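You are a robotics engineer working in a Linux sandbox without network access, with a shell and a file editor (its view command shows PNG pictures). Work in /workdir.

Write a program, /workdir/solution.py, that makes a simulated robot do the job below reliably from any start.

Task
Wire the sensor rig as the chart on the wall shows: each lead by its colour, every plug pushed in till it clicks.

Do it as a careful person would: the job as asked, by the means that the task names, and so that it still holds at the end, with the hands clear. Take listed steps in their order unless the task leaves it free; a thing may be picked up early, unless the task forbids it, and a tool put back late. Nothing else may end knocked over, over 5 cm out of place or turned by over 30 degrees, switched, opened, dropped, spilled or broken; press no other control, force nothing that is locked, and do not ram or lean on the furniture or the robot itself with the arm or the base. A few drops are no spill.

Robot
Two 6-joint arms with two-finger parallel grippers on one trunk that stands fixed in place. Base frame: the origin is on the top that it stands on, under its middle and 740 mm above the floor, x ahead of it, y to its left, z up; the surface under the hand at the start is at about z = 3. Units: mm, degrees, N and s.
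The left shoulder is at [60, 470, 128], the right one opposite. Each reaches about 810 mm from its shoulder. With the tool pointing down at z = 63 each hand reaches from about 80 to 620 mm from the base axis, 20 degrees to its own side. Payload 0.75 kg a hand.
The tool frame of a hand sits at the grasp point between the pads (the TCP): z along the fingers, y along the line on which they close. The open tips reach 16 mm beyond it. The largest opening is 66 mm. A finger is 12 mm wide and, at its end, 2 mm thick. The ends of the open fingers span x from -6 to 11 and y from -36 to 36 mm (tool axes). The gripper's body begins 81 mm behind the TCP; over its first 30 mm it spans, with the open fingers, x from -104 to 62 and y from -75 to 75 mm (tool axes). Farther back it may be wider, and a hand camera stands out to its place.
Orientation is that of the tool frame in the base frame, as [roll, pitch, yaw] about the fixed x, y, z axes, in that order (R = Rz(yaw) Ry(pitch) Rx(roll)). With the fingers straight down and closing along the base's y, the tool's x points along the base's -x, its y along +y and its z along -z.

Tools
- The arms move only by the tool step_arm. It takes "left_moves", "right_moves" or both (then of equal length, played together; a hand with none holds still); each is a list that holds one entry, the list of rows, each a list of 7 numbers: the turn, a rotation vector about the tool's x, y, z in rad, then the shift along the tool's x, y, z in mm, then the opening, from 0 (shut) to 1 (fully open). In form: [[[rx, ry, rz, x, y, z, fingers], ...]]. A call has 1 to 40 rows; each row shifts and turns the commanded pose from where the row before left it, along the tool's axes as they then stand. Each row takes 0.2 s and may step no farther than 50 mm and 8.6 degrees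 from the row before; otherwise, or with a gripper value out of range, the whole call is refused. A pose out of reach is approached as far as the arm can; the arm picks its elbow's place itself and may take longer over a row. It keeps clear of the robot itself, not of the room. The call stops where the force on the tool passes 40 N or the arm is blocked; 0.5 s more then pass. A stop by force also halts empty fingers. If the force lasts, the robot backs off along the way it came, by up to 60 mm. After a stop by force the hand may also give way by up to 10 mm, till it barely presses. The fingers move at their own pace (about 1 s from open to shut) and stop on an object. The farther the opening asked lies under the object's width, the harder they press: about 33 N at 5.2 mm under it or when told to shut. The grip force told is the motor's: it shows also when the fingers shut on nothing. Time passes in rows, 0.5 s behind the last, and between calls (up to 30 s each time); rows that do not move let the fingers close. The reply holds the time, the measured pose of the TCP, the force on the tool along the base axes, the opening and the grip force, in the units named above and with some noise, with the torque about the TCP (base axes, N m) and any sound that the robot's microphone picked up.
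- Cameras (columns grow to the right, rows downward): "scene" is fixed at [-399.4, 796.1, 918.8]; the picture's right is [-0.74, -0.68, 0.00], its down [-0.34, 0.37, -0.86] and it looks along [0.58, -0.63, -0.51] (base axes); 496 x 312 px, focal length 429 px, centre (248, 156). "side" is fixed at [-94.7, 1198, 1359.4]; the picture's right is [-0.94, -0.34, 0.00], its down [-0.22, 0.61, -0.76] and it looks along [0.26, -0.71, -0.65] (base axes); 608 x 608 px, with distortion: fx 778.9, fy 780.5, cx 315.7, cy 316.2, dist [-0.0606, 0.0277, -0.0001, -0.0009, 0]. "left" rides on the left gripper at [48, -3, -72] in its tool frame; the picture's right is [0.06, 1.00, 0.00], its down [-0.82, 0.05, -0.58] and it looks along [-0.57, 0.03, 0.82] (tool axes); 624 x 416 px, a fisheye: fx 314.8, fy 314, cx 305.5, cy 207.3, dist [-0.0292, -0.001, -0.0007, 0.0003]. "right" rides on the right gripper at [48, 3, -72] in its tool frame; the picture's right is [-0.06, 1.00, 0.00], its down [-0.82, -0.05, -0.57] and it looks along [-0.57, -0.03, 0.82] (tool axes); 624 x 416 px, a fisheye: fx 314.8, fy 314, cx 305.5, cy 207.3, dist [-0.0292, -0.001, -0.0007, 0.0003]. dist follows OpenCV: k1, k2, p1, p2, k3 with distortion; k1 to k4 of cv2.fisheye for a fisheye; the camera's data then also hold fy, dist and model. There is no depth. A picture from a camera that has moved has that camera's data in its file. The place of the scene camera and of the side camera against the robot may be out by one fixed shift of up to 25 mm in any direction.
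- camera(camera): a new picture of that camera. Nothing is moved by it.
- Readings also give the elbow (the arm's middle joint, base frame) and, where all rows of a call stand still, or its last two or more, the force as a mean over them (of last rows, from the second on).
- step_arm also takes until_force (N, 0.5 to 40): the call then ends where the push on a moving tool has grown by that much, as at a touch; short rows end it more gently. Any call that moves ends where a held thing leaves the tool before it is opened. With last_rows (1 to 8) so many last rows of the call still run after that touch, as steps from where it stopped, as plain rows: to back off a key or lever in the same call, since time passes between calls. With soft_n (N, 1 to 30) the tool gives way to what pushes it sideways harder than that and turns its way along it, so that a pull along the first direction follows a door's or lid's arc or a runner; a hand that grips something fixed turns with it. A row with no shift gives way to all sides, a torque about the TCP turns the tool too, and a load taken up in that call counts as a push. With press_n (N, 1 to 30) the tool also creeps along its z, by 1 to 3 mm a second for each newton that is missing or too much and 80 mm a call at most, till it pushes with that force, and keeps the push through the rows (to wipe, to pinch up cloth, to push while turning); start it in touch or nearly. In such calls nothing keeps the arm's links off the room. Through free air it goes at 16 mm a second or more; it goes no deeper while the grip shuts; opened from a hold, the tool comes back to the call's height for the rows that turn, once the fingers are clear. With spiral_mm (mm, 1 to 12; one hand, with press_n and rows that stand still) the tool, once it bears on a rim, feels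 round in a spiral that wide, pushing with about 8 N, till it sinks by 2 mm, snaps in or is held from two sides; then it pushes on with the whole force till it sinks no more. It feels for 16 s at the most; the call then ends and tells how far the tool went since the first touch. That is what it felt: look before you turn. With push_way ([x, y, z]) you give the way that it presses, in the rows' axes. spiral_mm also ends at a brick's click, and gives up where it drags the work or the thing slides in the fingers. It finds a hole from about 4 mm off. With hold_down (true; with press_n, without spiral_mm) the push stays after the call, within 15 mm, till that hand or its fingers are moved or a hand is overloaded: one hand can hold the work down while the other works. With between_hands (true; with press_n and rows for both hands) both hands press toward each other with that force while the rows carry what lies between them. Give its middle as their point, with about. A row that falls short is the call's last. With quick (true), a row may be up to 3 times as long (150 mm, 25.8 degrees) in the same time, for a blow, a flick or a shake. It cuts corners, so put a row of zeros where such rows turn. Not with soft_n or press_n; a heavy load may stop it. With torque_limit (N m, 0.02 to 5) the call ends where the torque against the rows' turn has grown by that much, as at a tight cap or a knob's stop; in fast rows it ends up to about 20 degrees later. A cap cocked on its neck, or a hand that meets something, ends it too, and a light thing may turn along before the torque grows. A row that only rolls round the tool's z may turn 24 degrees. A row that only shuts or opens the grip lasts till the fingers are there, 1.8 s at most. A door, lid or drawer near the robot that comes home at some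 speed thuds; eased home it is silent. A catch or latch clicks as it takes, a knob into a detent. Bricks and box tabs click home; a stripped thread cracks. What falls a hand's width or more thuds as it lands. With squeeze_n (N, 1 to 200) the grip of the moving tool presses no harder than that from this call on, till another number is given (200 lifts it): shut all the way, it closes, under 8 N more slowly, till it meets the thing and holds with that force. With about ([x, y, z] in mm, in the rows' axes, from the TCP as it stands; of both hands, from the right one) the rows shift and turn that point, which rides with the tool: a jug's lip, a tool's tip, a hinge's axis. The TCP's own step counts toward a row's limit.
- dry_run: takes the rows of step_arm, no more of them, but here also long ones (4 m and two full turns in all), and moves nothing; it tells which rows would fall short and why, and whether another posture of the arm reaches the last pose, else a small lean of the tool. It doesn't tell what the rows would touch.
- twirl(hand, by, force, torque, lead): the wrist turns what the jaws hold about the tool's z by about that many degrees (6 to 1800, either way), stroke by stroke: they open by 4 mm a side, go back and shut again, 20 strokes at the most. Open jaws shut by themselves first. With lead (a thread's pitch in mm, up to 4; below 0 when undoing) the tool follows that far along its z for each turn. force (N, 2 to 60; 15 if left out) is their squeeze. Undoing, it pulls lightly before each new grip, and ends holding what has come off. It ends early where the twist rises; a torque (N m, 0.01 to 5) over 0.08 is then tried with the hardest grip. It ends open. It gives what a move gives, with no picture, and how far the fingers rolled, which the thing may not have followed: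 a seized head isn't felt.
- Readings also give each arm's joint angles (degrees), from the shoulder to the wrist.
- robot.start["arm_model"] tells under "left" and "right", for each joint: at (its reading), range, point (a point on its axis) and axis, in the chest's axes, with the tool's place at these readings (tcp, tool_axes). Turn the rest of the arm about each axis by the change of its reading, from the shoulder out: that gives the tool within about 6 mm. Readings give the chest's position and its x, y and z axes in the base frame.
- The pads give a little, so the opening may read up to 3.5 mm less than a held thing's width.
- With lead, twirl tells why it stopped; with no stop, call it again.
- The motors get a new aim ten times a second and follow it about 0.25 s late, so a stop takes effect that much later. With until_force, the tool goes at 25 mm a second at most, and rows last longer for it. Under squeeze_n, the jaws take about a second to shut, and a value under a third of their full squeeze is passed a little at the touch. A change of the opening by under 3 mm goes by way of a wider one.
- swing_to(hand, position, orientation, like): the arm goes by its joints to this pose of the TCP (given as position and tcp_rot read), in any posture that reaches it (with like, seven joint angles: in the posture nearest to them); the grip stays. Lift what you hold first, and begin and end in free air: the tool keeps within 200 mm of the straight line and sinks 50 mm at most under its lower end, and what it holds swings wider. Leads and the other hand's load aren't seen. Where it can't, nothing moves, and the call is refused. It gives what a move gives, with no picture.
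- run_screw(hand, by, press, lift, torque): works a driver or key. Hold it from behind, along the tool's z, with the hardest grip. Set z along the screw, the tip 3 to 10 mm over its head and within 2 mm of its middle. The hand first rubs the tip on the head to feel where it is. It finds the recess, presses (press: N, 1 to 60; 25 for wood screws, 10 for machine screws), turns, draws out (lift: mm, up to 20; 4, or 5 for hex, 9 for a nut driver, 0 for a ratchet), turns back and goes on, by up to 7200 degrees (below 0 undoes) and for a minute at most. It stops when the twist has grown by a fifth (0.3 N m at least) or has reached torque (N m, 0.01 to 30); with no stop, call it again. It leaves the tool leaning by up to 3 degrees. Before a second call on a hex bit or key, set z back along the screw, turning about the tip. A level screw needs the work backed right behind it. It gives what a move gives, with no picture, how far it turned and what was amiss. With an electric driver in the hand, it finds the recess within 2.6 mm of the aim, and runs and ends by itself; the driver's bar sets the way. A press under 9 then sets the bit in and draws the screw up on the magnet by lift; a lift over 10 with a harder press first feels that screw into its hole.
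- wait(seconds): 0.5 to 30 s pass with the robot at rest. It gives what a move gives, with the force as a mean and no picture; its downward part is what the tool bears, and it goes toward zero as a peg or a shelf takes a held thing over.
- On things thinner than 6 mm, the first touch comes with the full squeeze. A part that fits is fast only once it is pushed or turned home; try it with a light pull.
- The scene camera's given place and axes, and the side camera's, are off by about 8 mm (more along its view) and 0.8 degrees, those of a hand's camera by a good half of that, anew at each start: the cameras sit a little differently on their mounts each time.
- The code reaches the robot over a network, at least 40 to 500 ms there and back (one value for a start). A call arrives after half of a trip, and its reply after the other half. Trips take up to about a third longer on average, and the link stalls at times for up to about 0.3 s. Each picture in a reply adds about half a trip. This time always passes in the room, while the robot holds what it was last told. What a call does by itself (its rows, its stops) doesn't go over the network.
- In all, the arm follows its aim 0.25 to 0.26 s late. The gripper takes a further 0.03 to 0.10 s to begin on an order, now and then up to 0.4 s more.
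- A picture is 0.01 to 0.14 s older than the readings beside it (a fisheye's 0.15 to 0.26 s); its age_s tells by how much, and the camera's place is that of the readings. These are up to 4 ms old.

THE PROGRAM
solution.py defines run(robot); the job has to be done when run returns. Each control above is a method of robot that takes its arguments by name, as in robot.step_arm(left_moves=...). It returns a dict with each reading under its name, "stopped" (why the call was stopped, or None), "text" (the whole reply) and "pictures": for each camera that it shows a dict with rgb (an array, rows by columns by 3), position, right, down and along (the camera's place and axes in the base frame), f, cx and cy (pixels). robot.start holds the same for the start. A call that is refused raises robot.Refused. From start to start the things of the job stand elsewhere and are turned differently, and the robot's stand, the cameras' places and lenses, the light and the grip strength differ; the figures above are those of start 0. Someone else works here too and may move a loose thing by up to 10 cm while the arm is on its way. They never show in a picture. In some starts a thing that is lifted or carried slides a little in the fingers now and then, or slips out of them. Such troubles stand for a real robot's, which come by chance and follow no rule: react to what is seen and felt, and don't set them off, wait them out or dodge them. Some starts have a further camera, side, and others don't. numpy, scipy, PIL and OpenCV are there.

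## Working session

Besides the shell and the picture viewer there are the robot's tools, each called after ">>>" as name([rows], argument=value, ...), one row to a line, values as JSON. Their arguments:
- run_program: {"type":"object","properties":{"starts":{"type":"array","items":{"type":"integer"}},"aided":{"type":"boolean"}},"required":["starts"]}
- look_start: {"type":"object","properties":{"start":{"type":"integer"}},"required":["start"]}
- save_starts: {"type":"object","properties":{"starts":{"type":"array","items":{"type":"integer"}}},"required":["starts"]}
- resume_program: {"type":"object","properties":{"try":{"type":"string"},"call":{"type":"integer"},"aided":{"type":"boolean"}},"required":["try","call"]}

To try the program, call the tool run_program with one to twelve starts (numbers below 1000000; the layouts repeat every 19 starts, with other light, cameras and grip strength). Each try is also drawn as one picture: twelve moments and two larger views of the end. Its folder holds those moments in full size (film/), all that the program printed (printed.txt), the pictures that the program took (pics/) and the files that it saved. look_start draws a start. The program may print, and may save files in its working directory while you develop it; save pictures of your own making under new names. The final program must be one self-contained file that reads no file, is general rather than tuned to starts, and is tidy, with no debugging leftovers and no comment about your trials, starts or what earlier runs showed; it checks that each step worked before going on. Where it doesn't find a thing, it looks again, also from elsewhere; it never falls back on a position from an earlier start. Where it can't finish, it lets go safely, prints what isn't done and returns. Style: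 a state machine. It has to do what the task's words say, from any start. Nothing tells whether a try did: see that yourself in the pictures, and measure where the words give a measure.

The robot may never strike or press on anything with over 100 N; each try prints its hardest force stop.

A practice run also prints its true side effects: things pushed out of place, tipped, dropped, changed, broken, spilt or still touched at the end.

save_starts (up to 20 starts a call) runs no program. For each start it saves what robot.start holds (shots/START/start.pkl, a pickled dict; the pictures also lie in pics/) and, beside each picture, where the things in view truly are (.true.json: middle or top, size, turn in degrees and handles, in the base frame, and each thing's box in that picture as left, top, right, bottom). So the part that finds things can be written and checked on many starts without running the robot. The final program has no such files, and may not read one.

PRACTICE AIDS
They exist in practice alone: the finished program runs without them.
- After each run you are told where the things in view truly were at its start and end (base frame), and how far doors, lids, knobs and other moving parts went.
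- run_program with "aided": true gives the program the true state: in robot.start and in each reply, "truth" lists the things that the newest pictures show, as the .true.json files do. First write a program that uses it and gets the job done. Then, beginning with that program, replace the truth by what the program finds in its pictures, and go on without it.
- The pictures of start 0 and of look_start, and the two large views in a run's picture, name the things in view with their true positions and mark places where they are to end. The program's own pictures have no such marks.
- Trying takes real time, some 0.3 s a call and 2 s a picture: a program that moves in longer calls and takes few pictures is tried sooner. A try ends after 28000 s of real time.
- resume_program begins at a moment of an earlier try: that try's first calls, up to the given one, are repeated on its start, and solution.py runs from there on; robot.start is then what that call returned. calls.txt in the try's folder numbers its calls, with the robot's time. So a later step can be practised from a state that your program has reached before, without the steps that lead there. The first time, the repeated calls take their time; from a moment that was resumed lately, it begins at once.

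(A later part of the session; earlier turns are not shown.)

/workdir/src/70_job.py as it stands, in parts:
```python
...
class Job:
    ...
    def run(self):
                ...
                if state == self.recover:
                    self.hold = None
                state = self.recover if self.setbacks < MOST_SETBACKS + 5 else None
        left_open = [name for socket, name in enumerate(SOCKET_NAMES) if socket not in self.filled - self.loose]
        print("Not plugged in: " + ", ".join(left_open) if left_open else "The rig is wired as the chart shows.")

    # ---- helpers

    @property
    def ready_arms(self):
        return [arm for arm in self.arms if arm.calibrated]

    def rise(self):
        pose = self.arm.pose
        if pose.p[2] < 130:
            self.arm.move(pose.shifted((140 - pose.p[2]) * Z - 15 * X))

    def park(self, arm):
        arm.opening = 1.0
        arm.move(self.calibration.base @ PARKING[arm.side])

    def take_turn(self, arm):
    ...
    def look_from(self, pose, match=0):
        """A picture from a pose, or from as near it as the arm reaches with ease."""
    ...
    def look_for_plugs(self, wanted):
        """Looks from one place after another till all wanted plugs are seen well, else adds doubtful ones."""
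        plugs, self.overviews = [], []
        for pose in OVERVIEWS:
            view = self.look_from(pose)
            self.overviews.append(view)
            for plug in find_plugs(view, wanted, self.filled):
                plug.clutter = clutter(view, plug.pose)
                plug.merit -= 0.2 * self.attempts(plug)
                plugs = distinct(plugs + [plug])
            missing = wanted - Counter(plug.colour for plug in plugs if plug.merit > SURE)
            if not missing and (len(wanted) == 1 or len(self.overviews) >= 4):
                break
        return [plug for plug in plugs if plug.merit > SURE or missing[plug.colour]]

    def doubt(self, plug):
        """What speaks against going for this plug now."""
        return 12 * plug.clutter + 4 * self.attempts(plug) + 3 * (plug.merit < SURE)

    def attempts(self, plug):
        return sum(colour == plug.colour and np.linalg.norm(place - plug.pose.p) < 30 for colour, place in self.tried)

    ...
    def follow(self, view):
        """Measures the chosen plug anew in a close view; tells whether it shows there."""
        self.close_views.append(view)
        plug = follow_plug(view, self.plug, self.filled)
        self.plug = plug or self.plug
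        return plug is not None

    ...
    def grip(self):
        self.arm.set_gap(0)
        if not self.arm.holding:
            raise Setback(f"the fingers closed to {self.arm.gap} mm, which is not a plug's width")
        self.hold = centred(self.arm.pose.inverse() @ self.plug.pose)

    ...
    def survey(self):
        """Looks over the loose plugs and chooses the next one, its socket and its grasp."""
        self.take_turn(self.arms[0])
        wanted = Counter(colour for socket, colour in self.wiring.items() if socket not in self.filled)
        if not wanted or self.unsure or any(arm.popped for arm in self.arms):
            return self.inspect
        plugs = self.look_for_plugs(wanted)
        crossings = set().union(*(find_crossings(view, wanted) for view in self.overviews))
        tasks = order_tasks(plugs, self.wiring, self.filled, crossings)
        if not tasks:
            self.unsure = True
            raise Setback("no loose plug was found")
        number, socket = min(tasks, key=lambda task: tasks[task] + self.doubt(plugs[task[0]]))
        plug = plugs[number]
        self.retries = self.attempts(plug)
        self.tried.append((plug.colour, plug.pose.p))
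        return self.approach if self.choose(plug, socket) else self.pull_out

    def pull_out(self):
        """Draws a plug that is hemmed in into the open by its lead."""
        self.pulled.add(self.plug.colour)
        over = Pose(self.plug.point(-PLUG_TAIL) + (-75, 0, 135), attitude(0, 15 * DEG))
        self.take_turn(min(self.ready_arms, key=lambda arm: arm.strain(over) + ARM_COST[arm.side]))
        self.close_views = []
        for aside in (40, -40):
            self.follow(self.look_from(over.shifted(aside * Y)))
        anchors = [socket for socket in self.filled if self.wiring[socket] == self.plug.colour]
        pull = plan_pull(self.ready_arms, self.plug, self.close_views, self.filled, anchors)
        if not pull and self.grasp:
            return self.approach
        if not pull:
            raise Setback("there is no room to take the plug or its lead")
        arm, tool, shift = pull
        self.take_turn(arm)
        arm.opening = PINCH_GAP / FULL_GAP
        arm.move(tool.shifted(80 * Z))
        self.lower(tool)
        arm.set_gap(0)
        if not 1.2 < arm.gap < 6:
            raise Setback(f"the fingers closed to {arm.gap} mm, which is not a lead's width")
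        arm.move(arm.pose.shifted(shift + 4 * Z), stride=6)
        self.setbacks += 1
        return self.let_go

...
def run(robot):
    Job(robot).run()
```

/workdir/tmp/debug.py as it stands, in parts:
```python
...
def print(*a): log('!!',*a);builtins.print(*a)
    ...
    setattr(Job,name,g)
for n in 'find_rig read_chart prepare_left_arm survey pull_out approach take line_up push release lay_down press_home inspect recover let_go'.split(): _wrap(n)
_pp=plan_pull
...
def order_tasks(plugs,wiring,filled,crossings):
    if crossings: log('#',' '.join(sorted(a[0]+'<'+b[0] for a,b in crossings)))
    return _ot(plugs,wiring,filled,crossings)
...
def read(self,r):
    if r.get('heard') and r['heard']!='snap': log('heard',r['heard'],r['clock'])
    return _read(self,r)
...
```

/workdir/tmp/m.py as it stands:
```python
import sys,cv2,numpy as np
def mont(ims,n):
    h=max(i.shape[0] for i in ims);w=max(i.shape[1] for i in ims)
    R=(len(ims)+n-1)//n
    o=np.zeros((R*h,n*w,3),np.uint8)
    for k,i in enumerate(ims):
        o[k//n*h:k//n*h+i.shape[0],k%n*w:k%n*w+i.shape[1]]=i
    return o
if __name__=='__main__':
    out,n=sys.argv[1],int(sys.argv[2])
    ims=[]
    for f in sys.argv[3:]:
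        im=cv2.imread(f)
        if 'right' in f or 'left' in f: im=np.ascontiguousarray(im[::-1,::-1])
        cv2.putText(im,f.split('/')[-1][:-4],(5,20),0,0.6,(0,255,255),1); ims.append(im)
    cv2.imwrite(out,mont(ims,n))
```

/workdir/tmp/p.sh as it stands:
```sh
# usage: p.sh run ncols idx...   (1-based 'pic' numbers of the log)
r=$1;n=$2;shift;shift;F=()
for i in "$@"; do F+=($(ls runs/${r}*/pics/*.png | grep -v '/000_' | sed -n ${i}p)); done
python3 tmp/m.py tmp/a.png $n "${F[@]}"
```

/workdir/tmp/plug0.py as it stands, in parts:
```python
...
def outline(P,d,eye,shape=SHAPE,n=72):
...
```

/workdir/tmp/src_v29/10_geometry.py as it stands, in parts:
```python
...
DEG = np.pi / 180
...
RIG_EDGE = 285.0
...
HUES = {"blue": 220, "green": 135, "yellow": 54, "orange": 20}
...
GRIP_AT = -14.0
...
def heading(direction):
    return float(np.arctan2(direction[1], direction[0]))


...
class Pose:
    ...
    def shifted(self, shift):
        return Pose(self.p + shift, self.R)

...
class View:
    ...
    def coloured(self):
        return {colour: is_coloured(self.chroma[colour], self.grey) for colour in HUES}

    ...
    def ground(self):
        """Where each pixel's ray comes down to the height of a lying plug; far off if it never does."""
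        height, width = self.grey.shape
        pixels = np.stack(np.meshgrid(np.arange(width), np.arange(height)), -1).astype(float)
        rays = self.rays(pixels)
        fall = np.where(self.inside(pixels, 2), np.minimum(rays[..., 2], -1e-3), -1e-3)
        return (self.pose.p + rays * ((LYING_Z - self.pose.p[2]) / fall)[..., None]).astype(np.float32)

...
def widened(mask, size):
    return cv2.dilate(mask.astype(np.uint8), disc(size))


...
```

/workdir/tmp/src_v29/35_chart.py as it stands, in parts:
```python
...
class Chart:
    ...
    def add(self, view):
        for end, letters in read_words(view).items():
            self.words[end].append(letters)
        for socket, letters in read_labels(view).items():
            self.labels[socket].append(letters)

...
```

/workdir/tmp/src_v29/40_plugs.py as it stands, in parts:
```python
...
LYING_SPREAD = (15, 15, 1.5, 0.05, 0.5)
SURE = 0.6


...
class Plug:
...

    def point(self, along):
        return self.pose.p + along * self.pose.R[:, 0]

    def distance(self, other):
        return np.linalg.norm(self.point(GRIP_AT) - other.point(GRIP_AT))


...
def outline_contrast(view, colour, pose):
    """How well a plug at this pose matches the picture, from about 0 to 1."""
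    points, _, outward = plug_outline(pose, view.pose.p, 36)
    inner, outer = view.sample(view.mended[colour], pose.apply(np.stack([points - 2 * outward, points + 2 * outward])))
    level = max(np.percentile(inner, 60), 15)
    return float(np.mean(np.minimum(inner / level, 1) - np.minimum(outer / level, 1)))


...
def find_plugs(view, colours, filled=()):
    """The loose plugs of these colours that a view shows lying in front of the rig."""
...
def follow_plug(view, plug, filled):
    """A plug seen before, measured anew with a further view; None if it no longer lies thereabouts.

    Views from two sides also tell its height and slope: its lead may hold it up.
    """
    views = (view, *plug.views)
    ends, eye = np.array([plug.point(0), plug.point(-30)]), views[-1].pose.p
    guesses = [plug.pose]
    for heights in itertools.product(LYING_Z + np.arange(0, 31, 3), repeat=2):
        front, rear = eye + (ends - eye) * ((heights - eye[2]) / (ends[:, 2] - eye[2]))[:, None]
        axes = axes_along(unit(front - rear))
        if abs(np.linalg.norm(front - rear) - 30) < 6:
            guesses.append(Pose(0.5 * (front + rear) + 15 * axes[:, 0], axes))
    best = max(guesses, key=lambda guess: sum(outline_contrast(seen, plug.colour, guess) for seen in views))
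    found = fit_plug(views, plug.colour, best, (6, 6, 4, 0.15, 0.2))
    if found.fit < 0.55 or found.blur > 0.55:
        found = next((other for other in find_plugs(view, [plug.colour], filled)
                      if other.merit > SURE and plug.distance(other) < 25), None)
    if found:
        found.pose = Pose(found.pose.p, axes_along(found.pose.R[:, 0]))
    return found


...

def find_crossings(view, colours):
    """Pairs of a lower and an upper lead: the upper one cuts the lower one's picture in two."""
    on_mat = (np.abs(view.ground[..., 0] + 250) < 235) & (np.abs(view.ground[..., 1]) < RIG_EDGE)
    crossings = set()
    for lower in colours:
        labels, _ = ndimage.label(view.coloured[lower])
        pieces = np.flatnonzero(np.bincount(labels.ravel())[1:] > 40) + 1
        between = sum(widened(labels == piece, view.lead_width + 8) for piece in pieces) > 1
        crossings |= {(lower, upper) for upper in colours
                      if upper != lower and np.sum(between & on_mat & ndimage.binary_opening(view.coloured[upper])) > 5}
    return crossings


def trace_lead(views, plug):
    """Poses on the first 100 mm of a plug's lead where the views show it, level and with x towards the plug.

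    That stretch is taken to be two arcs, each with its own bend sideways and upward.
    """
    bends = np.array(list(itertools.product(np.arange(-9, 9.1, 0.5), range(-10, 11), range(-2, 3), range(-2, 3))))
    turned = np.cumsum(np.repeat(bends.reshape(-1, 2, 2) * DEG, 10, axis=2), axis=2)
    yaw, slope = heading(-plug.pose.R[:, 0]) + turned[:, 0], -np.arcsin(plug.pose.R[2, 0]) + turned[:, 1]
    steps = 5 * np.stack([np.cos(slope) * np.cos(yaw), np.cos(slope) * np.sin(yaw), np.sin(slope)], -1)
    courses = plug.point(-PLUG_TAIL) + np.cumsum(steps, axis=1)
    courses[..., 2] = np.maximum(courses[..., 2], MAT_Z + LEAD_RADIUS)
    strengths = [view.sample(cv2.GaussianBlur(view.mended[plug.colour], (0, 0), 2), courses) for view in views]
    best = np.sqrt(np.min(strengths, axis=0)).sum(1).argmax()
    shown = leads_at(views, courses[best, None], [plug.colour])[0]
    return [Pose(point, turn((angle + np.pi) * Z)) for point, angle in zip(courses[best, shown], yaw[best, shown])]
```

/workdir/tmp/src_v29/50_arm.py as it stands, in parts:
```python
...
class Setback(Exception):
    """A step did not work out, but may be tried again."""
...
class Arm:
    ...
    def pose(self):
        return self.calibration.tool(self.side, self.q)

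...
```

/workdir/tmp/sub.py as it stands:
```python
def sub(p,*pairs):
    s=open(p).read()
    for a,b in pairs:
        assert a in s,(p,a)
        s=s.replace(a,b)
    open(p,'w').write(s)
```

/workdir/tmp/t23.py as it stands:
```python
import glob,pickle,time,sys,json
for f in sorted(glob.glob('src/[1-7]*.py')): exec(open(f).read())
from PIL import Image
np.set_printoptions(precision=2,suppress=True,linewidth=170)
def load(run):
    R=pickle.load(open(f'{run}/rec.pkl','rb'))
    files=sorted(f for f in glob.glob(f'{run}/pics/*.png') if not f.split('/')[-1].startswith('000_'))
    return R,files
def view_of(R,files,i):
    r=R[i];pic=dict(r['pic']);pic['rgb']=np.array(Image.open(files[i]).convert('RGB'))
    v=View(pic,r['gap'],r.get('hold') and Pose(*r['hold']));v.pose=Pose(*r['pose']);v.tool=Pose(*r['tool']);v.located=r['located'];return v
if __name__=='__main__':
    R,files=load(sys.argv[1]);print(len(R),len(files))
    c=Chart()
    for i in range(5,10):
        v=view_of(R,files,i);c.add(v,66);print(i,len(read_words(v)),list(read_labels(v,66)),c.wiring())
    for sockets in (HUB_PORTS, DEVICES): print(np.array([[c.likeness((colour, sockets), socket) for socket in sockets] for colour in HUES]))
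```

```bash
cd /workdir && cat > tmp/v.py <<'E'
import subprocess,sys,re
o=subprocess.run('python3 tmp/s.py '+sys.argv[1],shell=True,capture_output=True,text=True).stdout
for blk in o.split('== '):
    if any(blk.startswith(f'runs/{sys.argv[1]}_start{s}\n') for s in sys.argv[2:]):
        t=blk.replace('<approach: the plug is not where it was seen> recover let_go','<GONE>').replace(' recover let_go','').replace("the fingers closed to","closed").replace(", which is not a plug's width","").replace('there is no room to take the plug or its lead','no room').replace(' c0.0','')
        t=re.sub(r' P\[[^\]]*\]F\d+',' IN',t);t=re.sub(r' \d:(-?[01]\.\d)','',t)
        print('\n'.join(l[:230] for l in t.splitlines()))
E
python3 tmp/v.py 030 106 49 380011 950 5701
```

```text
runs/030_start106
 find_rig pic5 read_chart pic7 prepare_left_arm <# g<o g<y o<g y<g>
pic15 g(-98,-106) h9>7 r f0.94 g13.8 IN <# g<o o<g y<g>
pic23 g(-94,-21) h15>4 r f0.94 g13.1 IN
pic31 b(-68,120) h15>2 r f0.96 g13.8 IN <# y<b>
pic39 b(-91,204) h16>1 r f0.94 g13.3 IN
pic47 y(-208,88) h55>0 r c1.8 f0.94 <# pull right [-250.   28.   22.] [-33. -49.  -0.]> pull_out let_go <# y<o>
pic55 o(-101,-281) h-67>6 r f0.96 g12.8 IN <# y<o>
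pic63 o(-66,-213) h-67>5 r p37 r0 b0 c0.8 f0.86 risk0.34 <# pull right [-117. -147.   51.] [-38.  50.   0.]> <heard pop 439.9> pull_out let_go
pic67 o(-71,-209) h-57>5 r 0:None 3:None 3:None 5:None 7:-3.2 6:None 5:None 7:-2.5 6:None 3:None 5:None 0:None inspect press_home <# y<o>
pic84 o(-139,-156) h-33>5 r f0.58 risk0.34 <GONE> <# y<o>
pic95 o(-138,-156) h-32>5 r f0.56 risk0.34 <GONE> <# y<o>
pic106 o(-170,-125) h133>5 r p32 r0 b1 c12.0 f0.56 risk0.34 <GONE> <# y<o>
pic117 o(-107,-182) h-42>5 r f0.57 risk0.34 <GONE> <# y<o>
pic128 o(-105,-177) h-30>5 r f0.67 risk0.34 <GONE> <# y<o>
pic139 o(-138,-149) h-29>5 r f0.49 risk0.16 <# back 0 aside -36 gap 26 err [-0.8  4.4 -1.6]> g0.2 <take: closed 0.2 mm> <# y<o>
pic150 o(-71,-170) h-7>6 r f0.78 risk0.41 g13.7 IN <# y<o>
pic158 o(-34,-183) h-23>5 r p32 r14 b0 c3.5 f0.96 risk0.41 <approach: the plug cannot be taken as it lies> <# y<o>
pic163 o(-33,-183) h-24>5 r p32 r14 b0 c3.5 f0.64 risk0.41 <approach: the plug cannot be taken as it lies> <# y<o>
pic173 o(-115,-115) h142>5 r p32 r0 b1 c12.0 f0.61 risk0.41 <GONE> <# y<o>
pic184 o(-117,-114) h-16>5 r f0.46 risk0.41 <GONE> <# y<o>
pic195 o(-115,-114) h141>5 r p32 r0 b1 c12.0 f0.61 risk0.16 <# pull none> pull_out f0.59 risk0.16 <# back 0 aside 18 gap 26 err [-0.2 -1.8 -0.8]> g0.0 <take: closed 0.0 mm> <# y<o>
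pic209 o(-30,-177) h0>5 n no grasp <# pull right [-147. -157.   53.] [-100.   15.    0.]> pull_out let_go <# y<o>
pic220 y(-118,-1) h55>3 r f0.92 g13.8 IN <# y<o>
pic233 o(-18,369) h0>5 n no grasp <# pull none> pull_out <pull_out: no room> <# y<o>
pic244 o(11,400) h0>5 n no grasp <# pull none> pull_out <pull_out: no room> <# y<o>
pic255 o(-13,369) h0>5 n no grasp <# pull none> pull_out <pull_out: no room> <# y<o>
pic266 y(-255,67) h87>0 r c1.0 f0.94 g13.2 IN
pic279 o(-8,368) h0>5 n no grasp <# pull none> pull_out <pull_out: no room>
pic290 o(-100,-113) h16>5 r c0.8 f0.92 g13.5 IN
pic294 survey inspect <The rig is wired as the chart shows.>
runs/030_start380011
 find_rig pic5 read_chart pic6 prepare_left_arm <# g<o g<y o<g y<g>
pic14 g(-98,-107) h9>7 r f0.94 g14.1 IN <# g<o o<g y<g>
pic22 g(-92,-20) h19>4 r f0.94 g13.0 IN
pic30 b(-68,120) h15>2 r f0.93 g13.9 IN <# y<b>
pic38 b(-91,204) h15>1 r f0.94 g13.2 IN
pic46 y(-207,84) h49>0 r c1.4 f0.94 g13.6 IN
pic54 o(-112,-281) h-77>6 r f0.94 g13.4 IN
pic62 o(-49,-190) h-54>5 r f0.69 g0.0 <take: closed 0.0 mm>
pic68 y(-75,-11) h30>3 r c0.2 f0.65 risk0.28 <# back 36 aside 0 gap 26 err [-2.6 -0.3 -0.5]> g13.3 L[-102.3, -44.9, 16.6] <# back 0 aside 0 gap 0 err [-4.9  1.1 -1.9]> lay_down <heard pop 588.6> let_go
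pic71 y(-79,-10) h21>3 r 4:None 3:None 4:None 3:None 5:None 5:None 7:None 4:None 3:None 5:None inspect <# g<o g<y o<g y<g>
pic81 g(-22,10) h11>4 r f0.94 g13.3 IN
pic89 o(-106,-138) h136>5 r p32 r0 b1 c12.0 f0.62 <GONE>
pic95 o(-26,-156) h-18>5 r p37 r0 b0 c0.8 f0.64 g13.4 IN
pic100 y(-97,15) h90>3 r f0.94 g13.1 IN
pic104 survey 5:-2.2 7:None inspect press_home
pic111 survey 5:-2.3 inspect press_home
pic119 survey 5:None 7:None inspect <The rig is wired as the chart shows.>
runs/030_start49
 find_rig pic5 read_chart pic6 prepare_left_arm <# g<o g<y o<g y<g>
pic14 g(-98,-107) h9>7 r f0.96 g14.1 IN <# g<o o<g y<g>
pic22 b(-68,120) h15>2 r f0.94 g14.0 IN <# g<o o<g y<b y<g>
pic30 g(-92,-19) h20>4 r f0.94 g13.0 IN <# y<b>
pic38 b(-91,204) h15>1 r f0.93 g13.4 IN
pic46 y(-212,84) h54>0 r c1.7 f0.86 <# pull right [-255.   25.   22.] [-33. -48.  -0.]> pull_out let_go <# y<o>
pic54 o(-102,-282) h-66>6 r f0.94 g13.2 IN <# y<o>
pic62 o(-64,-212) h-73>5 r p37 r0 b0 c0.8 f0.87 risk0.54 <# pull right [-105. -135.   31.] [-34.  64.   0.]> pull_out <pull_out: closed 7.3 mm, which is not a lead's width> <# y<o>
pic70 o(-112,-138) h148>5 r p32 r0 b1 c12.0 f0.55 risk0.54 <GONE> <# o<y y<o>
pic80 o(-38,-183) h-30>5 r p42 r7 b0 c3.4 f0.78 g0.0 <take: closed 0.0 mm> <# y<o>
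pic86 o(-34,-179) h0>5 n no grasp <# pull none> pull_out <pull_out: no room> <# y<o>
pic97 o(-124,-130) h-8>5 r f0.58 <GONE> <# y<o>
pic108 o(-77,-176) h-16>5 r f0.48 <GONE> <# y<o>
pic119 o(-169,-101) h135>5 r p32 r0 b1 c12.0 f0.45 <GONE> <# y<o>
pic130 o(-123,-130) h150>5 r p32 r0 b1 c12.0 f0.62 risk0.42 <# back 0 aside 27 gap 26 err [-2.   0.3 -0.2]> g0.0 <take: closed 0.0 mm> <# y<o>
pic141 o(-108,-168) h176>5 r p32 r0 b1 c12.0 f0.54 risk0.42 <GONE> <# y<o>
pic152 o(-112,-180) h147>5 r p32 r0 b1 c12.0 f0.51 risk0.42 <GONE> <# y<o>
pic163 y(-119,-5) h59>3 r f0.94 g14.0 IN <# y<o>
pic176 o(12,394) h0>5 n no grasp <# pull none> pull_out <pull_out: no room> <# y<o>
pic187 y(-262,65) h89>0 r c1.0 f0.92 g13.3 IN
pic200 o(-111,-170) h139>5 r p32 r0 b1 c12.0 f0.56 risk0.33 <# back 0 aside -27 gap 22 err [-1.5  3.  -1.5]> g0.0 <take: closed 0.0 mm>
pic210 o(-80,-142) h-32>5 r f0.53 risk0.33 <GONE>
pic221 o(-148,-88) h-52>5 r f0.59 risk0.33 <GONE>
pic232 o(-80,-134) h-29>5 r f0.61 risk0.33 <GONE>
pic243 o(7,396) h0>5 n no grasp <# pull none> pull_out <pull_out: no room>
pic254 o(-72,-175) h-38>5 r f0.46 risk0.33 <GONE>
pic265 o(-159,-50) h98>5 r f0.48 risk0.33 <GONE>
pic276 o(-145,-91) h138>5 r p32 r0 b1 c12.0 f0.65 risk0.60 <# back 0 aside -27 gap 26 err [-0.3  4.1 -2.1]> g3.2 <take: closed 3.2 mm>
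pic287 o(-153,-43) h124>5 r p32 r0 b1 c12.0 f0.63 risk0.60 <GONE>
pic298 o(-150,-47) h122>5 r p32 r0 b1 c12.0 f0.54 risk0.21 <# pull right [-115. -104.   22.] [ 28. -46.  -0.]> pull_out let_go
pic311 o(-14,-185) h0>5 n no grasp <# pull right [-133. -150.   48.] [-105.   30.    0.]> pull_out let_go
pic320 o(-96,-114) h-1>5 r f0.92 risk0.15 g13.2 IN
pic324 survey 6:-3.1 inspect press_home
pic329 survey 1:2.0 inspect press_home
pic335 survey inspect <The rig is wired as the chart shows.>
runs/030_start5701
 find_rig pic5 read_chart pic6 prepare_left_arm
pic14 b(-131,150) h0>2 r f0.94 g13.8 IN <# y<b y<g>
pic22 b(-132,237) h34>1 r f0.94 g13.3 IN
pic30 y(-169,104) h28>0 r c1.0 f0.95 g13.7 IN
pic38 y(-126,12) h-35>3 r f0.94 g13.2 IN
pic46 o(-58,-159) h-7>5 r f0.86 g14.0 IN <# g<o>
pic54 o(-69,-246) h-17>6 r f0.94 g13.0 IN
pic59 g(-201,-13) h14>4 r f0.94 g14.2 IN
pic64 g(-179,-95) h14>7 r f0.73 risk0.24 <# back 0 aside 0 gap 22 err [-6.1  3.6 -3.4]> g0.0 <take: closed 0.0 mm>
pic67 g(-173,-145) h-61>7 r f0.85 risk0.19 <# back 12 aside 0 gap 22 err [ 0.2 -1.5  0.4]> g13.2 IN
pic71 survey inspect <The rig is wired as the chart shows.>
runs/030_start950
 find_rig pic5 read_chart pic6 prepare_left_arm <# o<g>
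pic14 g(-61,-105) h-8>7 r f0.94 g13.3 IN <# o<g>
pic22 g(-50,-20) h15>4 r f0.94 g13.5 IN
pic30 y(-67,41) h-9>3 r f0.94 g13.8 IN
pic38 o(-170,-97) h-23>5 r f0.94 g12.9 IN
pic46 o(-205,-190) h-64>6 r f0.96 g13.0 IN
pic54 b(-48,168) h0>2 r f0.94 g14.0 IN <# y<b>
pic62 b(-49,254) h18>1 r c0.5 f0.60 g13.3 IN
pic67 y(-52,128) h-8>0 r c1.7 f0.94 g12.9 IN
pic71 survey inspect press_home
pic76 survey inspect <The rig is wired as the chart shows.>
```

```bash
cd /workdir && bash tmp/p.sh 030_start49 3 89 90 91 92 93 94 95 96 97
```

```text
(no output)
```

View /workdir/tmp/a.png

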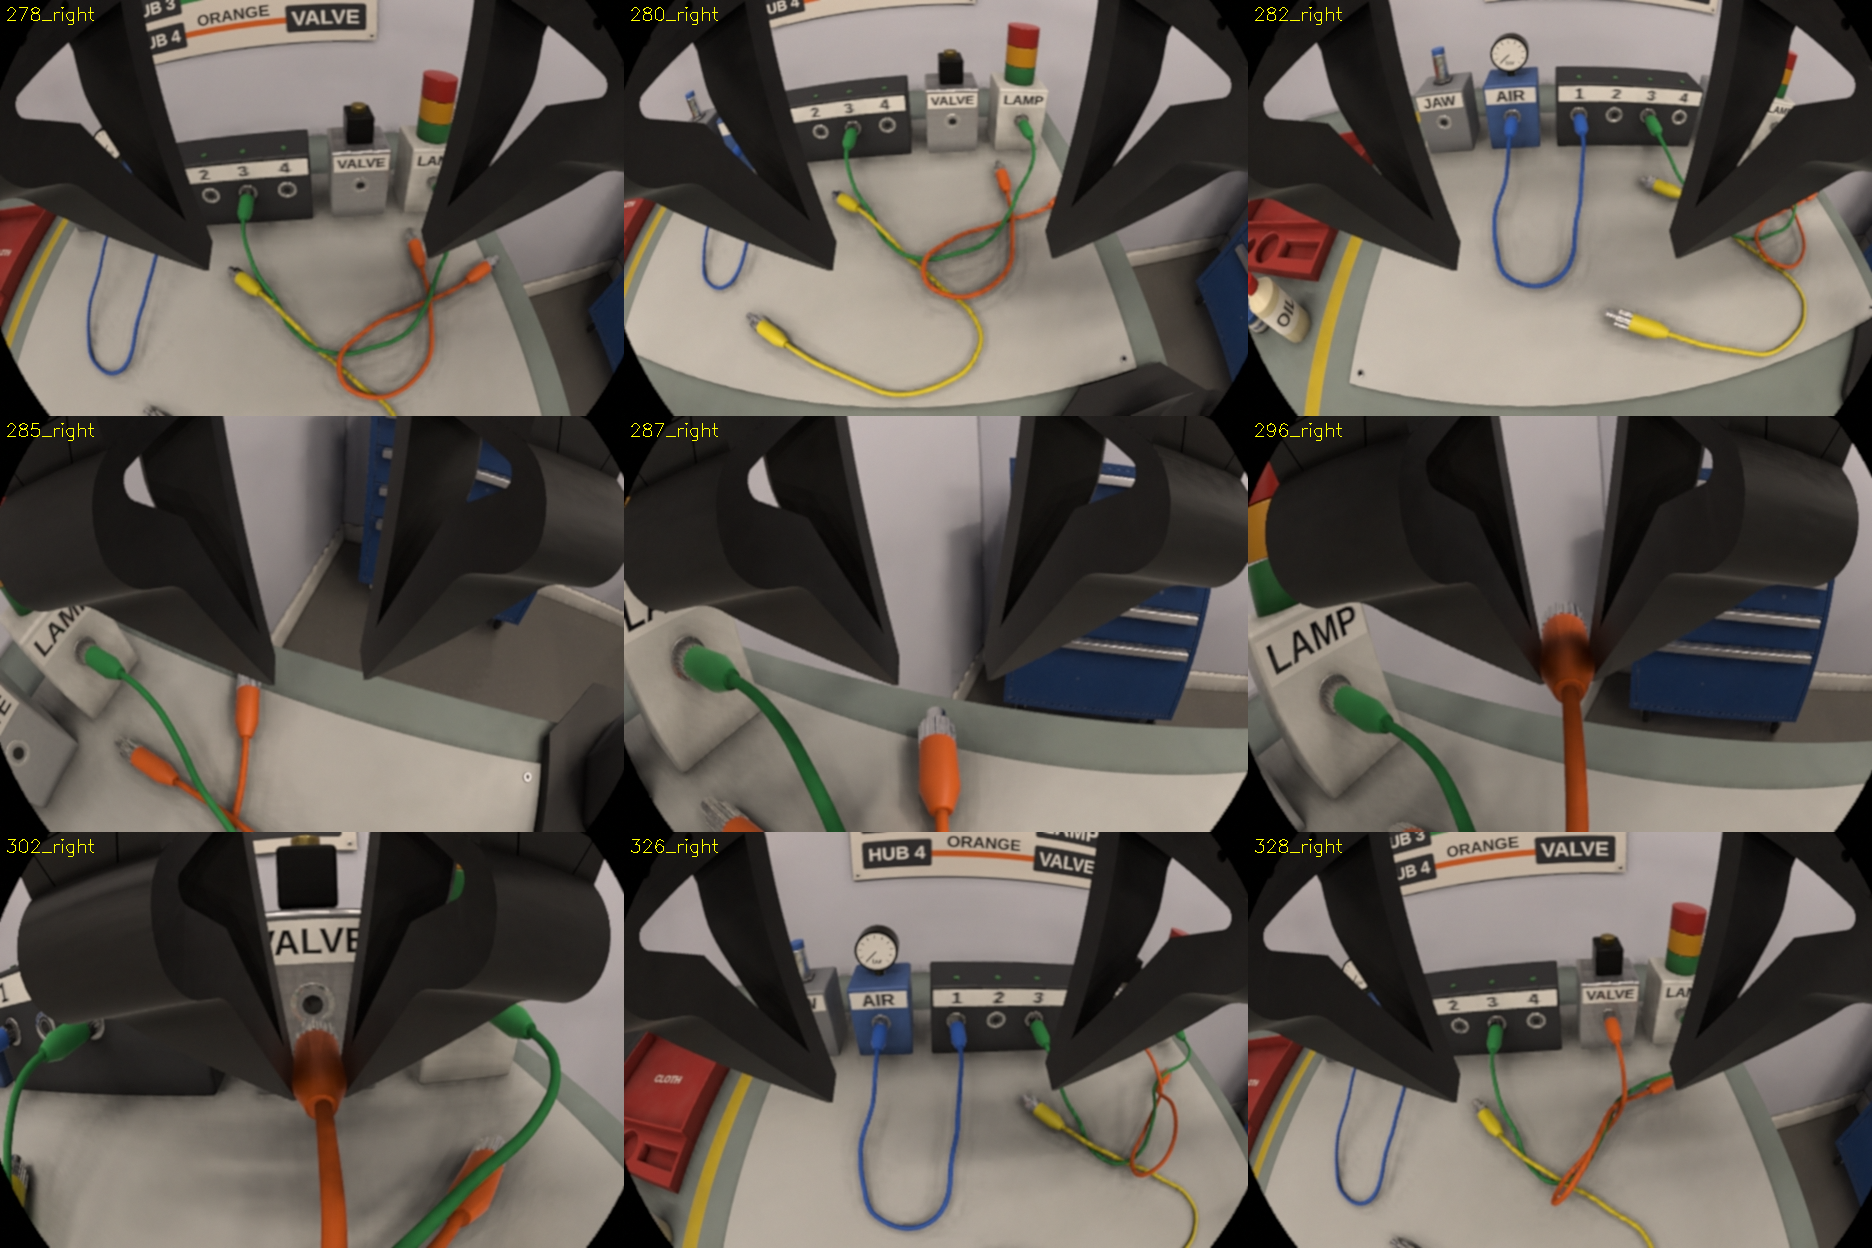

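```bash
cd /workdir && sed -i "s#ls runs/\${r}\*/pics/\*.png#ls -v runs/\${r}*/pics/*.png#" tmp/p.sh && sed -i "s#files=sorted(f for f in glob.glob(f'{run}/pics/\*.png') if not f.split('/')\[-1\].startswith('000_'))#files=sorted((f for f in glob.glob(f'{run}/pics/*.png') if not f.split('/')[-1].startswith('000_')),key=lambda f:int(f.split('/')[-1].split('_')[0]))#" tmp/t23.py && bash tmp/p.sh 030_start49 3 90 91 96 97 98 99
```

```text
(no output)
```

View /workdir/tmp/a.png

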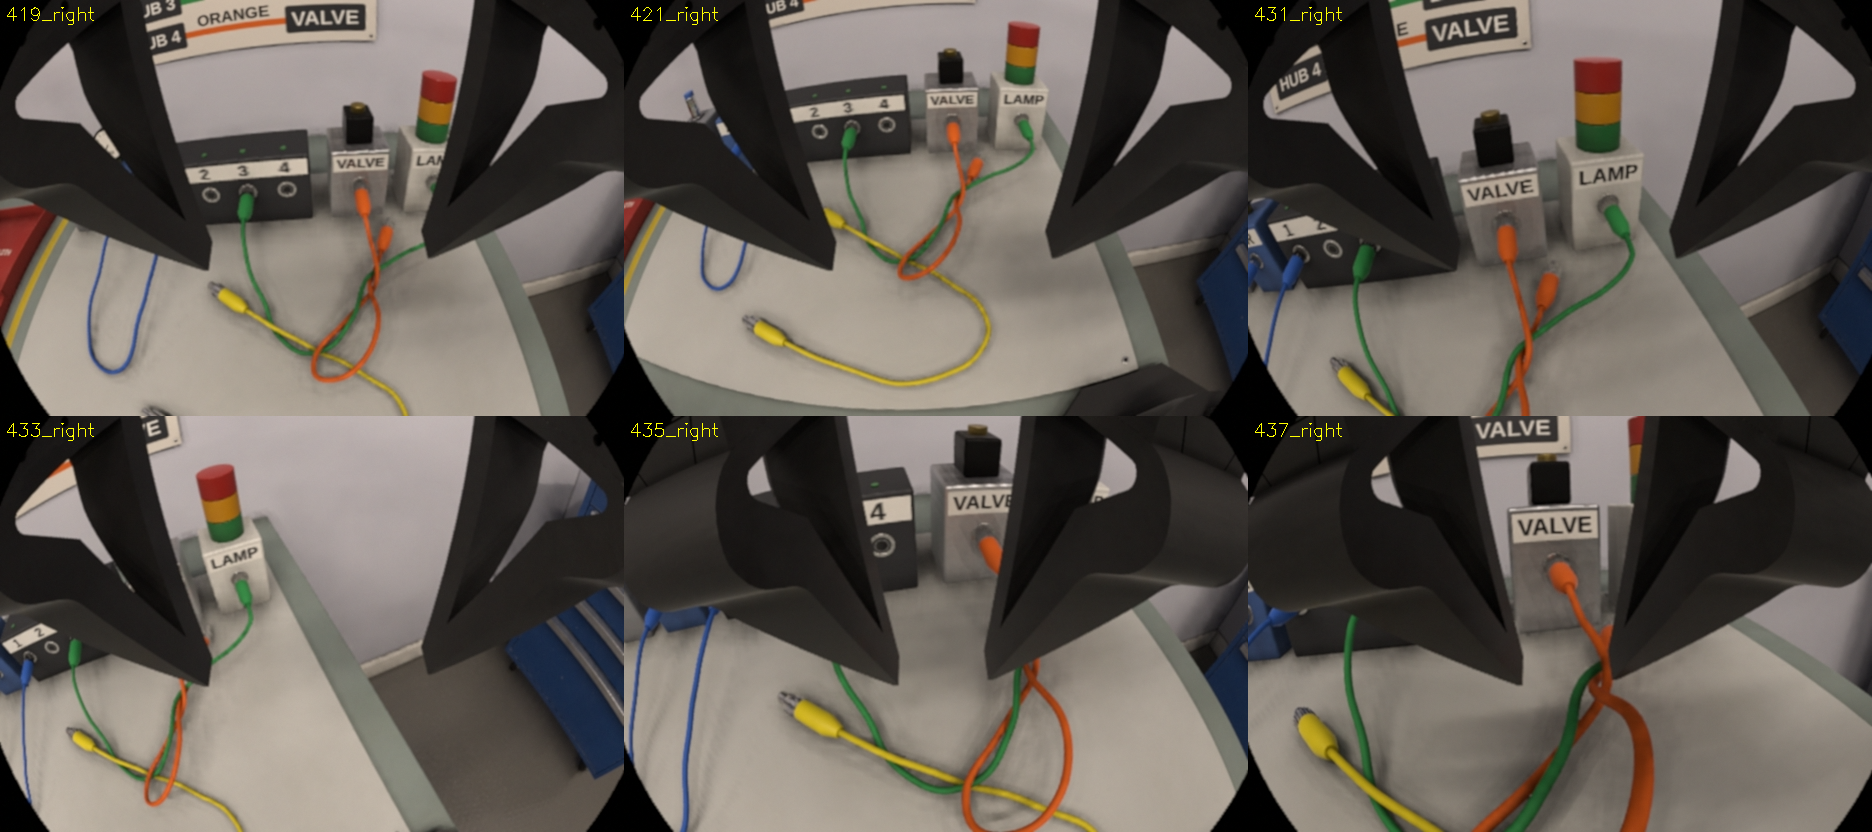

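```bash
cd /workdir && cat > tmp/t42.py <<'E'
exec(open('tmp/t23.py').read().split("if __name__")[0])
import re
run='runs/'+sys.argv[1];R,files=load(run)
for a in sys.argv[3:]:
    lo,hi=map(int,a.split('-'));out=[];vs=[view_of(R,files,i-1) for i in range(lo,hi+1)]
    for i,v in zip(range(lo,hi+1),vs):
        for p in find_plugs(v,[sys.argv[2]],R[i-1]['filled']):
            oc=[outline_contrast(w,p.colour,p.pose) for w in vs]
            print(i,p.point(GRIP_AT).round()[:2],f'h{heading(p.pose.R[:,0])/DEG:.0f} fit {p.fit:.2f} blur {p.blur:.2f} merit {p.merit:.2f}',np.round(oc,1))
    print()
E
python3 tmp/t42.py 030_start49 orange 89-97 290-298; python3 tmp/t42.py 030_start106 orange 87-95 225-233; python3 tmp/t42.py 029_start106 orange 68-71 140-140 143-143
```

```text
89 [ -44. -177.] h-20 fit 0.72 blur 0.42 merit 0.47 [ 0.6  0.6  0.5  0.2 -0.  -0.1  0.6  0.5  0.1]
90 [ -46. -174.] h-22 fit 0.96 blur 0.14 merit 0.87 [ 0.4  0.8  0.7  0.2 -0.  -0.1  0.5  0.8  0. ]
90 [-107. -147.] h150 fit 0.53 blur 0.39 merit 0.44 [-0.1  0.3  0.3  0.   0.  -0.  -0.2  0.2  0.3]
91 [ -46. -174.] h-23 fit 0.93 blur 0.15 merit 0.82 [ 0.4  0.7  0.8  0.2 -0.  -0.1  0.4  0.9 -0. ]
91 [-100. -145.] h152 fit 0.52 blur 0.41 merit 0.38 [-0.2 -0.   0.3  0.   0.  -0.  -0.1  0.3  0.2]
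95 [ -47. -175.] h-21 fit 0.83 blur 0.28 merit 0.42 [ 0.5  0.7  0.6  0.1 -0.  -0.1  0.6  0.6  0. ]
96 [ -47. -173.] h-24 fit 0.96 blur 0.18 merit 0.98 [ 0.4  0.6  0.8  0.2 -0.  -0.1  0.5  0.9 -0. ]
96 [-112. -140.] h148 fit 0.55 blur 0.37 merit 0.58 [-0.1  0.   0.3  0.   0.   0.  -0.1  0.3  0.4]
97 [-112. -136.] h150 fit 0.60 blur 0.33 merit 0.68 [-0.  -0.2  0.2 -0.   0.   0.  -0.   0.   0.4]
97 [-138. -128.] h-8 fit 0.58 blur 0.35 merit 0.64 [ 0.1  0.  -0.2 -0.   0.  -0.   0.1 -0.1  0.3]
97 [-161. -109.] h135 fit 0.52 blur 0.28 merit 0.40 [ 0.4  0.1 -0.1  0.1  0.  -0.   0.3 -0.1  0.2]

290 [ -86. -162.] h127 fit 0.65 blur 0.27 merit 0.78 [ 0.4 -0.1 -0.1 -0.   0.  -0.   0.4 -0.1 -0.1]
290 [ -40. -174.] h-23 fit 0.67 blur 0.33 merit 0.53 [0.5 0.6 0.5 0.2 0.1 0.  0.5 0.6 0. ]
291 [ -41. -172.] h-27 fit 0.83 blur 0.29 merit 0.70 [ 0.4  0.7  0.5  0.2  0.1  0.1  0.4  0.8 -0. ]
291 [ -93. -134.] h129 fit 0.61 blur 0.33 merit 0.68 [-0.2  0.4  0.3 -0.  -0.  -0.  -0.2  0.3  0.3]
291 [-117. -112.] h-39 fit 0.64 blur 0.36 merit 0.68 [ 0.1  0.4  0.1 -0.   0.   0.   0.1  0.1  0.2]
292 [ -88. -130.] h130 fit 0.58 blur 0.36 merit 0.62 [-0.1 -0.1  0.3 -0.  -0.  -0.  -0.   0.1  0.4]
292 [-143.  -59.] h122 fit 0.54 blur 0.48 merit 0.47 [ 0.   0.   0.4  0.  -0.1 -0.   0.  -0.   0.6]
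292 [ -41. -172.] h-26 fit 0.71 blur 0.11 merit 0.42 [ 0.4  0.7  0.6  0.2  0.1  0.1  0.4  0.8 -0. ]
296 [ -41. -174.] h-26 fit 0.71 blur 0.44 merit 0.25 [ 0.5  0.5  0.4  0.2  0.  -0.   0.6  0.6  0.1]
297 [ -41. -172.] h-26 fit 0.96 blur 0.18 merit 0.97 [ 0.4  0.7  0.6  0.2  0.1  0.1  0.4  0.8 -0. ]
297 [ -93. -129.] h-39 fit 0.61 blur 0.33 merit 0.68 [-0.1 -0.   0.4  0.  -0.  -0.  -0.1  0.4  0.4]
297 [-119. -103.] h-38 fit 0.49 blur 0.52 merit 0.37 [0.1 0.  0.2 0.  0.  0.1 0.1 0.5 0.2]
298 [-101. -117.] h124 fit 0.51 blur 0.44 merit 0.47 [-0.1 -0.   0.4  0.  -0.  -0.1 -0.1  0.   0.4]
298 [-132.  -78.] h119 fit 0.54 blur 0.55 merit 0.39 [-0.   0.   0.4 -0.  -0.1 -0.1 -0.   0.2  0.6]
298 [-147.  -51.] h-58 fit 0.50 blur 0.11 merit 0.28 [-0.   0.2  0.3  0.  -0.  -0.   0.   0.   0.5]

87 [ -85. -186.] h-5 fit 0.74 blur 0.25 merit 0.78 [0.6 0.2 0.2 0.  0.  0.  0.5 0.1 0.1]
87 [-135. -167.] h146 fit 0.48 blur 0.31 merit 0.53 [ 0.4  0.2  0.1  0.3  0.  -0.   0.4  0.1 -0. ]
88 [-149. -149.] h-32 fit 0.56 blur 0.26 merit 0.70 [-0.   0.4  0.5 -0.   0.  -0.  -0.1  0.2  0.2]
90 [-144. -159.] h-35 fit 0.59 blur 0.38 merit 0.56 [ 0.2  0.3  0.3  0.4  0.  -0.   0.4  0.3  0.2]
93 [ -86. -185.] h-10 fit 0.72 blur 0.31 merit 0.75 [0.5 0.3 0.2 0.  0.  0.  0.6 0.2 0.2]
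95 [-151. -142.] h-29 fit 0.48 blur 0.33 merit 0.55 [-0.2 -0.   0.2 -0.1  0.  -0.  -0.2 -0.   0.4]
95 [-114. -172.] h155 fit 0.46 blur 0.37 merit 0.33 [-0.   0.1  0.2 -0.   0.  -0.   0.1  0.1  0.3]

225 [-121. -123.] h29 fit 1.00 blur 0.24 merit 0.92 [ 0.8  0.3  0.4 -0.   0.4  0.7  0.7  0.2  0.2]
226 [-122. -121.] h25 fit 0.93 blur 0.22 merit 0.91 [ 0.5  0.8  0.7 -0.   0.4  0.4  0.7  0.6  0.5]
227 [-121. -120.] h26 fit 0.90 blur 0.22 merit 0.80 [0.4 0.8 0.7 0.  0.4 0.3 0.6 0.5 0.4]
228 [ -7. 378.] h-138 fit 0.46 blur 0.47 merit 0.39 [ 0.   0.1  0.   0.4 -0.1  0.1  0.1  0.   0. ]
231 [-123. -122.] h28 fit 0.86 blur 0.39 merit 0.70 [ 0.6  0.6  0.6 -0.   0.4  0.6  0.9  0.3  0.3]
232 [-122. -119.] h22 fit 0.92 blur 0.25 merit 0.91 [0.3 0.7 0.6 0.  0.4 0.3 0.5 0.7 0.6]
233 [-128. -122.] h-142 fit 0.48 blur 0.61 merit 0.20 [ 0.2  0.4  0.4 -0.   0.2  0.2  0.3  0.5  0.5]

68 [ -72. -185.] h135 fit 0.60 blur 0.52 merit 0.20 [0.5 0.3 0.4 0. ]
69 [ -71. -182.] h-61 fit 0.85 blur 0.24 merit 0.84 [ 0.4  0.6  0.7 -0. ]
69 [ -98. -131.] h139 fit 0.58 blur 0.35 merit 0.63 [-0.   0.3  0.1  0. ]
69 [-126. -111.] h-27 fit 0.47 blur 0.45 merit 0.27 [-0.1  0.3 -0.1 -0. ]
70 [ -68. -182.] h-61 fit 0.73 blur 0.37 merit 0.57 [ 0.3  0.5  0.7 -0. ]
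71 [ 14. 405.] h-128 fit 0.56 blur 0.53 merit 0.13 [ 0.   0.  -0.   0.5]

140 [ -38. -168.] h-16 fit 0.99 blur 0.16 merit 0.95 [0.8]
140 [ -98. -170.] h131 fit 0.61 blur 0.28 merit 0.70 [0.5]

143 [ -38. -168.] h-16 fit 0.97 blur 0.12 merit 0.99 [0.8]
143 [-100. -168.] h129 fit 0.62 blur 0.38 merit 0.63 [0.5]
```

```bash
cd /workdir && python3 - <<'E'
exec(open('tmp/sub.py').read())
s=open('src/40_plugs.py').read()
a=s.index('def find_crossings');b=s.index('def trace_lead')
new='''def find_crossings(views, colours):
    """Pairs of a lower and an upper lead: the upper one cuts the lower one's picture in two.

    Of two leads hooked into each other, the upper one is that which is on top nearer to the rig.
    """
    nearest = defaultdict(lambda: -np.inf)
    for view, lower in itertools.product(views, colours):
        on_mat = (np.abs(view.ground[..., 0] + 250) < 235) & (np.abs(view.ground[..., 1]) < RIG_EDGE)
        labels, _ = ndimage.label(view.coloured[lower])
        pieces = np.flatnonzero(np.bincount(labels.ravel())[1:] > 40) + 1
        between = sum(widened(labels == piece, view.lead_width + 8) for piece in pieces) > 1
        for upper in set(colours) - {lower}:
            places = view.ground[between & on_mat & ndimage.binary_opening(view.coloured[upper])]
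            if len(places) > 5:
                print(lower,upper,places.mean(0).round(),places[:,0].max().round(),len(places))
                nearest[lower, upper] = max(nearest[lower, upper], places[:, 0].max())
    return {pair for pair in list(nearest) if nearest[pair] > nearest[pair[::-1]]}


'''
open('src/40_plugs.py','w').write(s[:a]+new+s[b:])
E
cat > tmp/t43.py <<'E'
exec(open('tmp/t23.py').read().split("if __name__")[0])
for a in sys.argv[1:]:
    run,lo=a.split(':');R,files=load('runs/'+run);lo=int(lo)
    print(run,find_crossings([view_of(R,files,i-1) for i in range(lo-3,lo+1)],HUES))
E
python3 tmp/t43.py 030_start49:14 030_start106:15 030_start380011:14; bash tmp/p.sh 030_start106 2 14 15
```

```text
orange green [-257. -130.   10.] -254.0 18
green orange [-187. -119.   10.] -184.0 35
green yellow [-257.  -42.   10.] -255.0 30
green orange [-186. -119.   10.] -182.0 43
yellow green [-290.  -63.   10.] -286.0 66
orange green [-264. -127.   10.] -256.0 83
green yellow [-251.  -38.   10.] -249.0 46
yellow green [-287.  -60.   10.] -281.0 63
orange green [-268. -128.   10.] -255.0 35
030_start49 {('green', 'orange'), ('green', 'yellow')}
orange green [-261. -130.   10.] -254.0 41
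green orange [-186. -119.   10.] -181.0 61
green yellow [-257.  -43.   10.] -253.0 60
green orange [-185. -120.   10.] -180.0 63
yellow green [-290.  -63.   10.] -286.0 77
orange green [-264. -128.   10.] -256.0 83
green yellow [-251.  -38.   10.] -248.0 49
yellow green [-287.  -59.   10.] -282.0 64
orange green [-267. -129.   10.] -256.0 56
030_start106 {('green', 'orange'), ('green', 'yellow')}
orange green [-258. -129.   10.] -254.0 28
green orange [-186. -119.   10.] -182.0 56
green yellow [-252.  -46.   10.] -181.0 56
green orange [-185. -120.   10.] -180.0 55
yellow green [-290.  -64.   10.] -286.0 76
orange green [-264. -128.   10.] -255.0 85
green yellow [-251.  -38.   10.] -247.0 56
yellow green [-287.  -59.   10.] -282.0 67
orange green [-266. -128.   10.] -256.0 60
030_start380011 {('green', 'orange'), ('green', 'yellow')}
```

View /workdir/tmp/a.png

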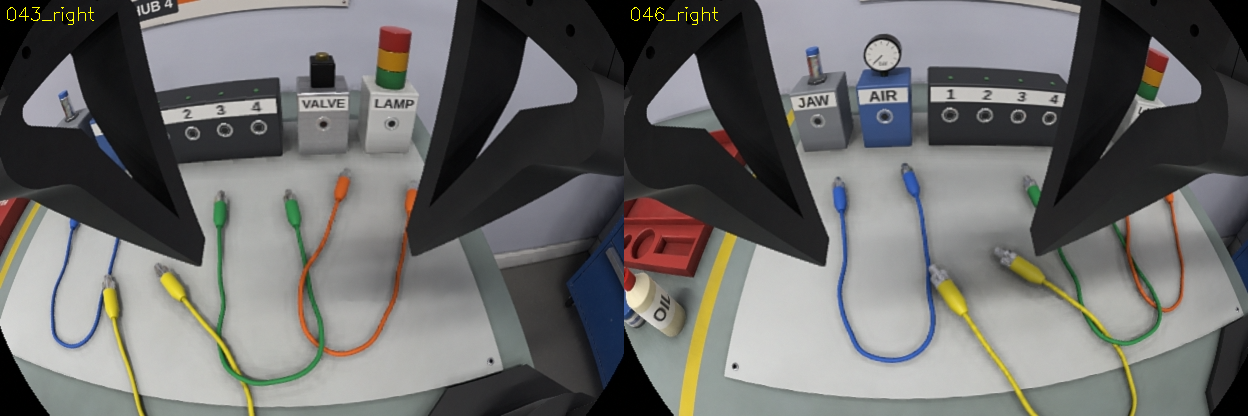

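```bash
cd /workdir && grep -n "SURE" src/*.py; python3 - <<'E'
exec(open('tmp/sub.py').read())
sub('src/40_plugs.py',("                print(lower,upper,places.mean(0).round(),places[:,0].max().round(),len(places))\n",""),
("SURE = 0.6\n",""),
('''    def point(self, along):''','''    @property
    def sure(self):
        """Strands of a lead that run side by side can pass for a plug, but not for this much of its outline."""
        return self.fit > 0.7 and self.merit > 0.6

    def point(self, along):'''),
("if other.merit > SURE and plug.distance(other) < 25), None)","if other.merit > 0.6 and plug.distance(other) < 25), None)"))
sub('src/70_job.py',("                plug.merit -= 0.2 * self.attempts(plug)\n",""),
('''            missing = wanted - Counter(plug.colour for plug in plugs if plug.merit > SURE)
            if not missing and (len(wanted) == 1 or len(self.overviews) >= 4):
                break
        return [plug for plug in plugs if plug.merit > SURE or missing[plug.colour]]
''','''            missing = wanted - Counter(plug.colour for plug in plugs if plug.sure)
            simple = len(wanted) == 1 and not any(self.attempts(plug) for plug in plugs)
            if not missing and (simple or len(self.overviews) >= 4):
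                break
        return [plug for plug in plugs if plug.sure or missing[plug.colour]]
'''),
("return 12 * plug.clutter + 4 * self.attempts(plug) + 3 * (plug.merit < SURE)","return 12 * plug.clutter + 4 * self.attempts(plug) + (0 if plug.sure else 4 + 40 * max(0, 0.8 - plug.fit))"),
('''        crossings = set().union(*(find_crossings(view, wanted) for view in self.overviews))
        tasks = order_tasks(plugs, self.wiring, self.filled, crossings)
''','''        tasks = order_tasks(plugs, self.wiring, self.filled, find_crossings(self.overviews, wanted))
'''),
('''        for aside in (40, -40):
            self.follow(self.look_from(over.shifted(aside * Y)))
''','''        if not any([self.follow(self.look_from(over.shifted(aside * Y))) for aside in (40, -40)]) and self.retries < 2:
            raise Setback("the plug is not where it was seen")
'''))
E
grep -n "SURE" src/*.py tmp/debug.py; bash tmp/build.sh; awk 'length>120' src/*.py
```

```text
src/40_plugs.py:4:SURE = 0.6
src/40_plugs.py:182:                      if other.merit > SURE and plug.distance(other) < 25), None)
src/70_job.py:125:            missing = wanted - Counter(plug.colour for plug in plugs if plug.merit > SURE)
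src/70_job.py:128:        return [plug for plug in plugs if plug.merit > SURE or missing[plug.colour]]
src/70_job.py:132:        return 12 * plug.clutter + 4 * self.attempts(plug) + 3 * (plug.merit < SURE)
```

```bash
cd /workdir && python3 - <<'E'
exec(open('tmp/sub.py').read())
sub('src/70_job.py',('''        self.pulled.add(self.plug.colour)
        over =''','''        over ='''),
('''        if not any([self.follow(self.look_from(over.shifted(aside * Y))) for aside in (40, -40)]) and self.retries < 2:
            raise Setback("the plug is not where it was seen")
''','''        sightings = [self.follow(self.look_from(over.shifted(aside * Y))) for aside in (40, -40)]
        if not any(sightings) and self.retries < 2:
            raise Setback("the plug is not where it was seen")
        self.pulled.add(self.plug.colour)
'''))
E
bash tmp/build.sh
```

```text
(no output)
```

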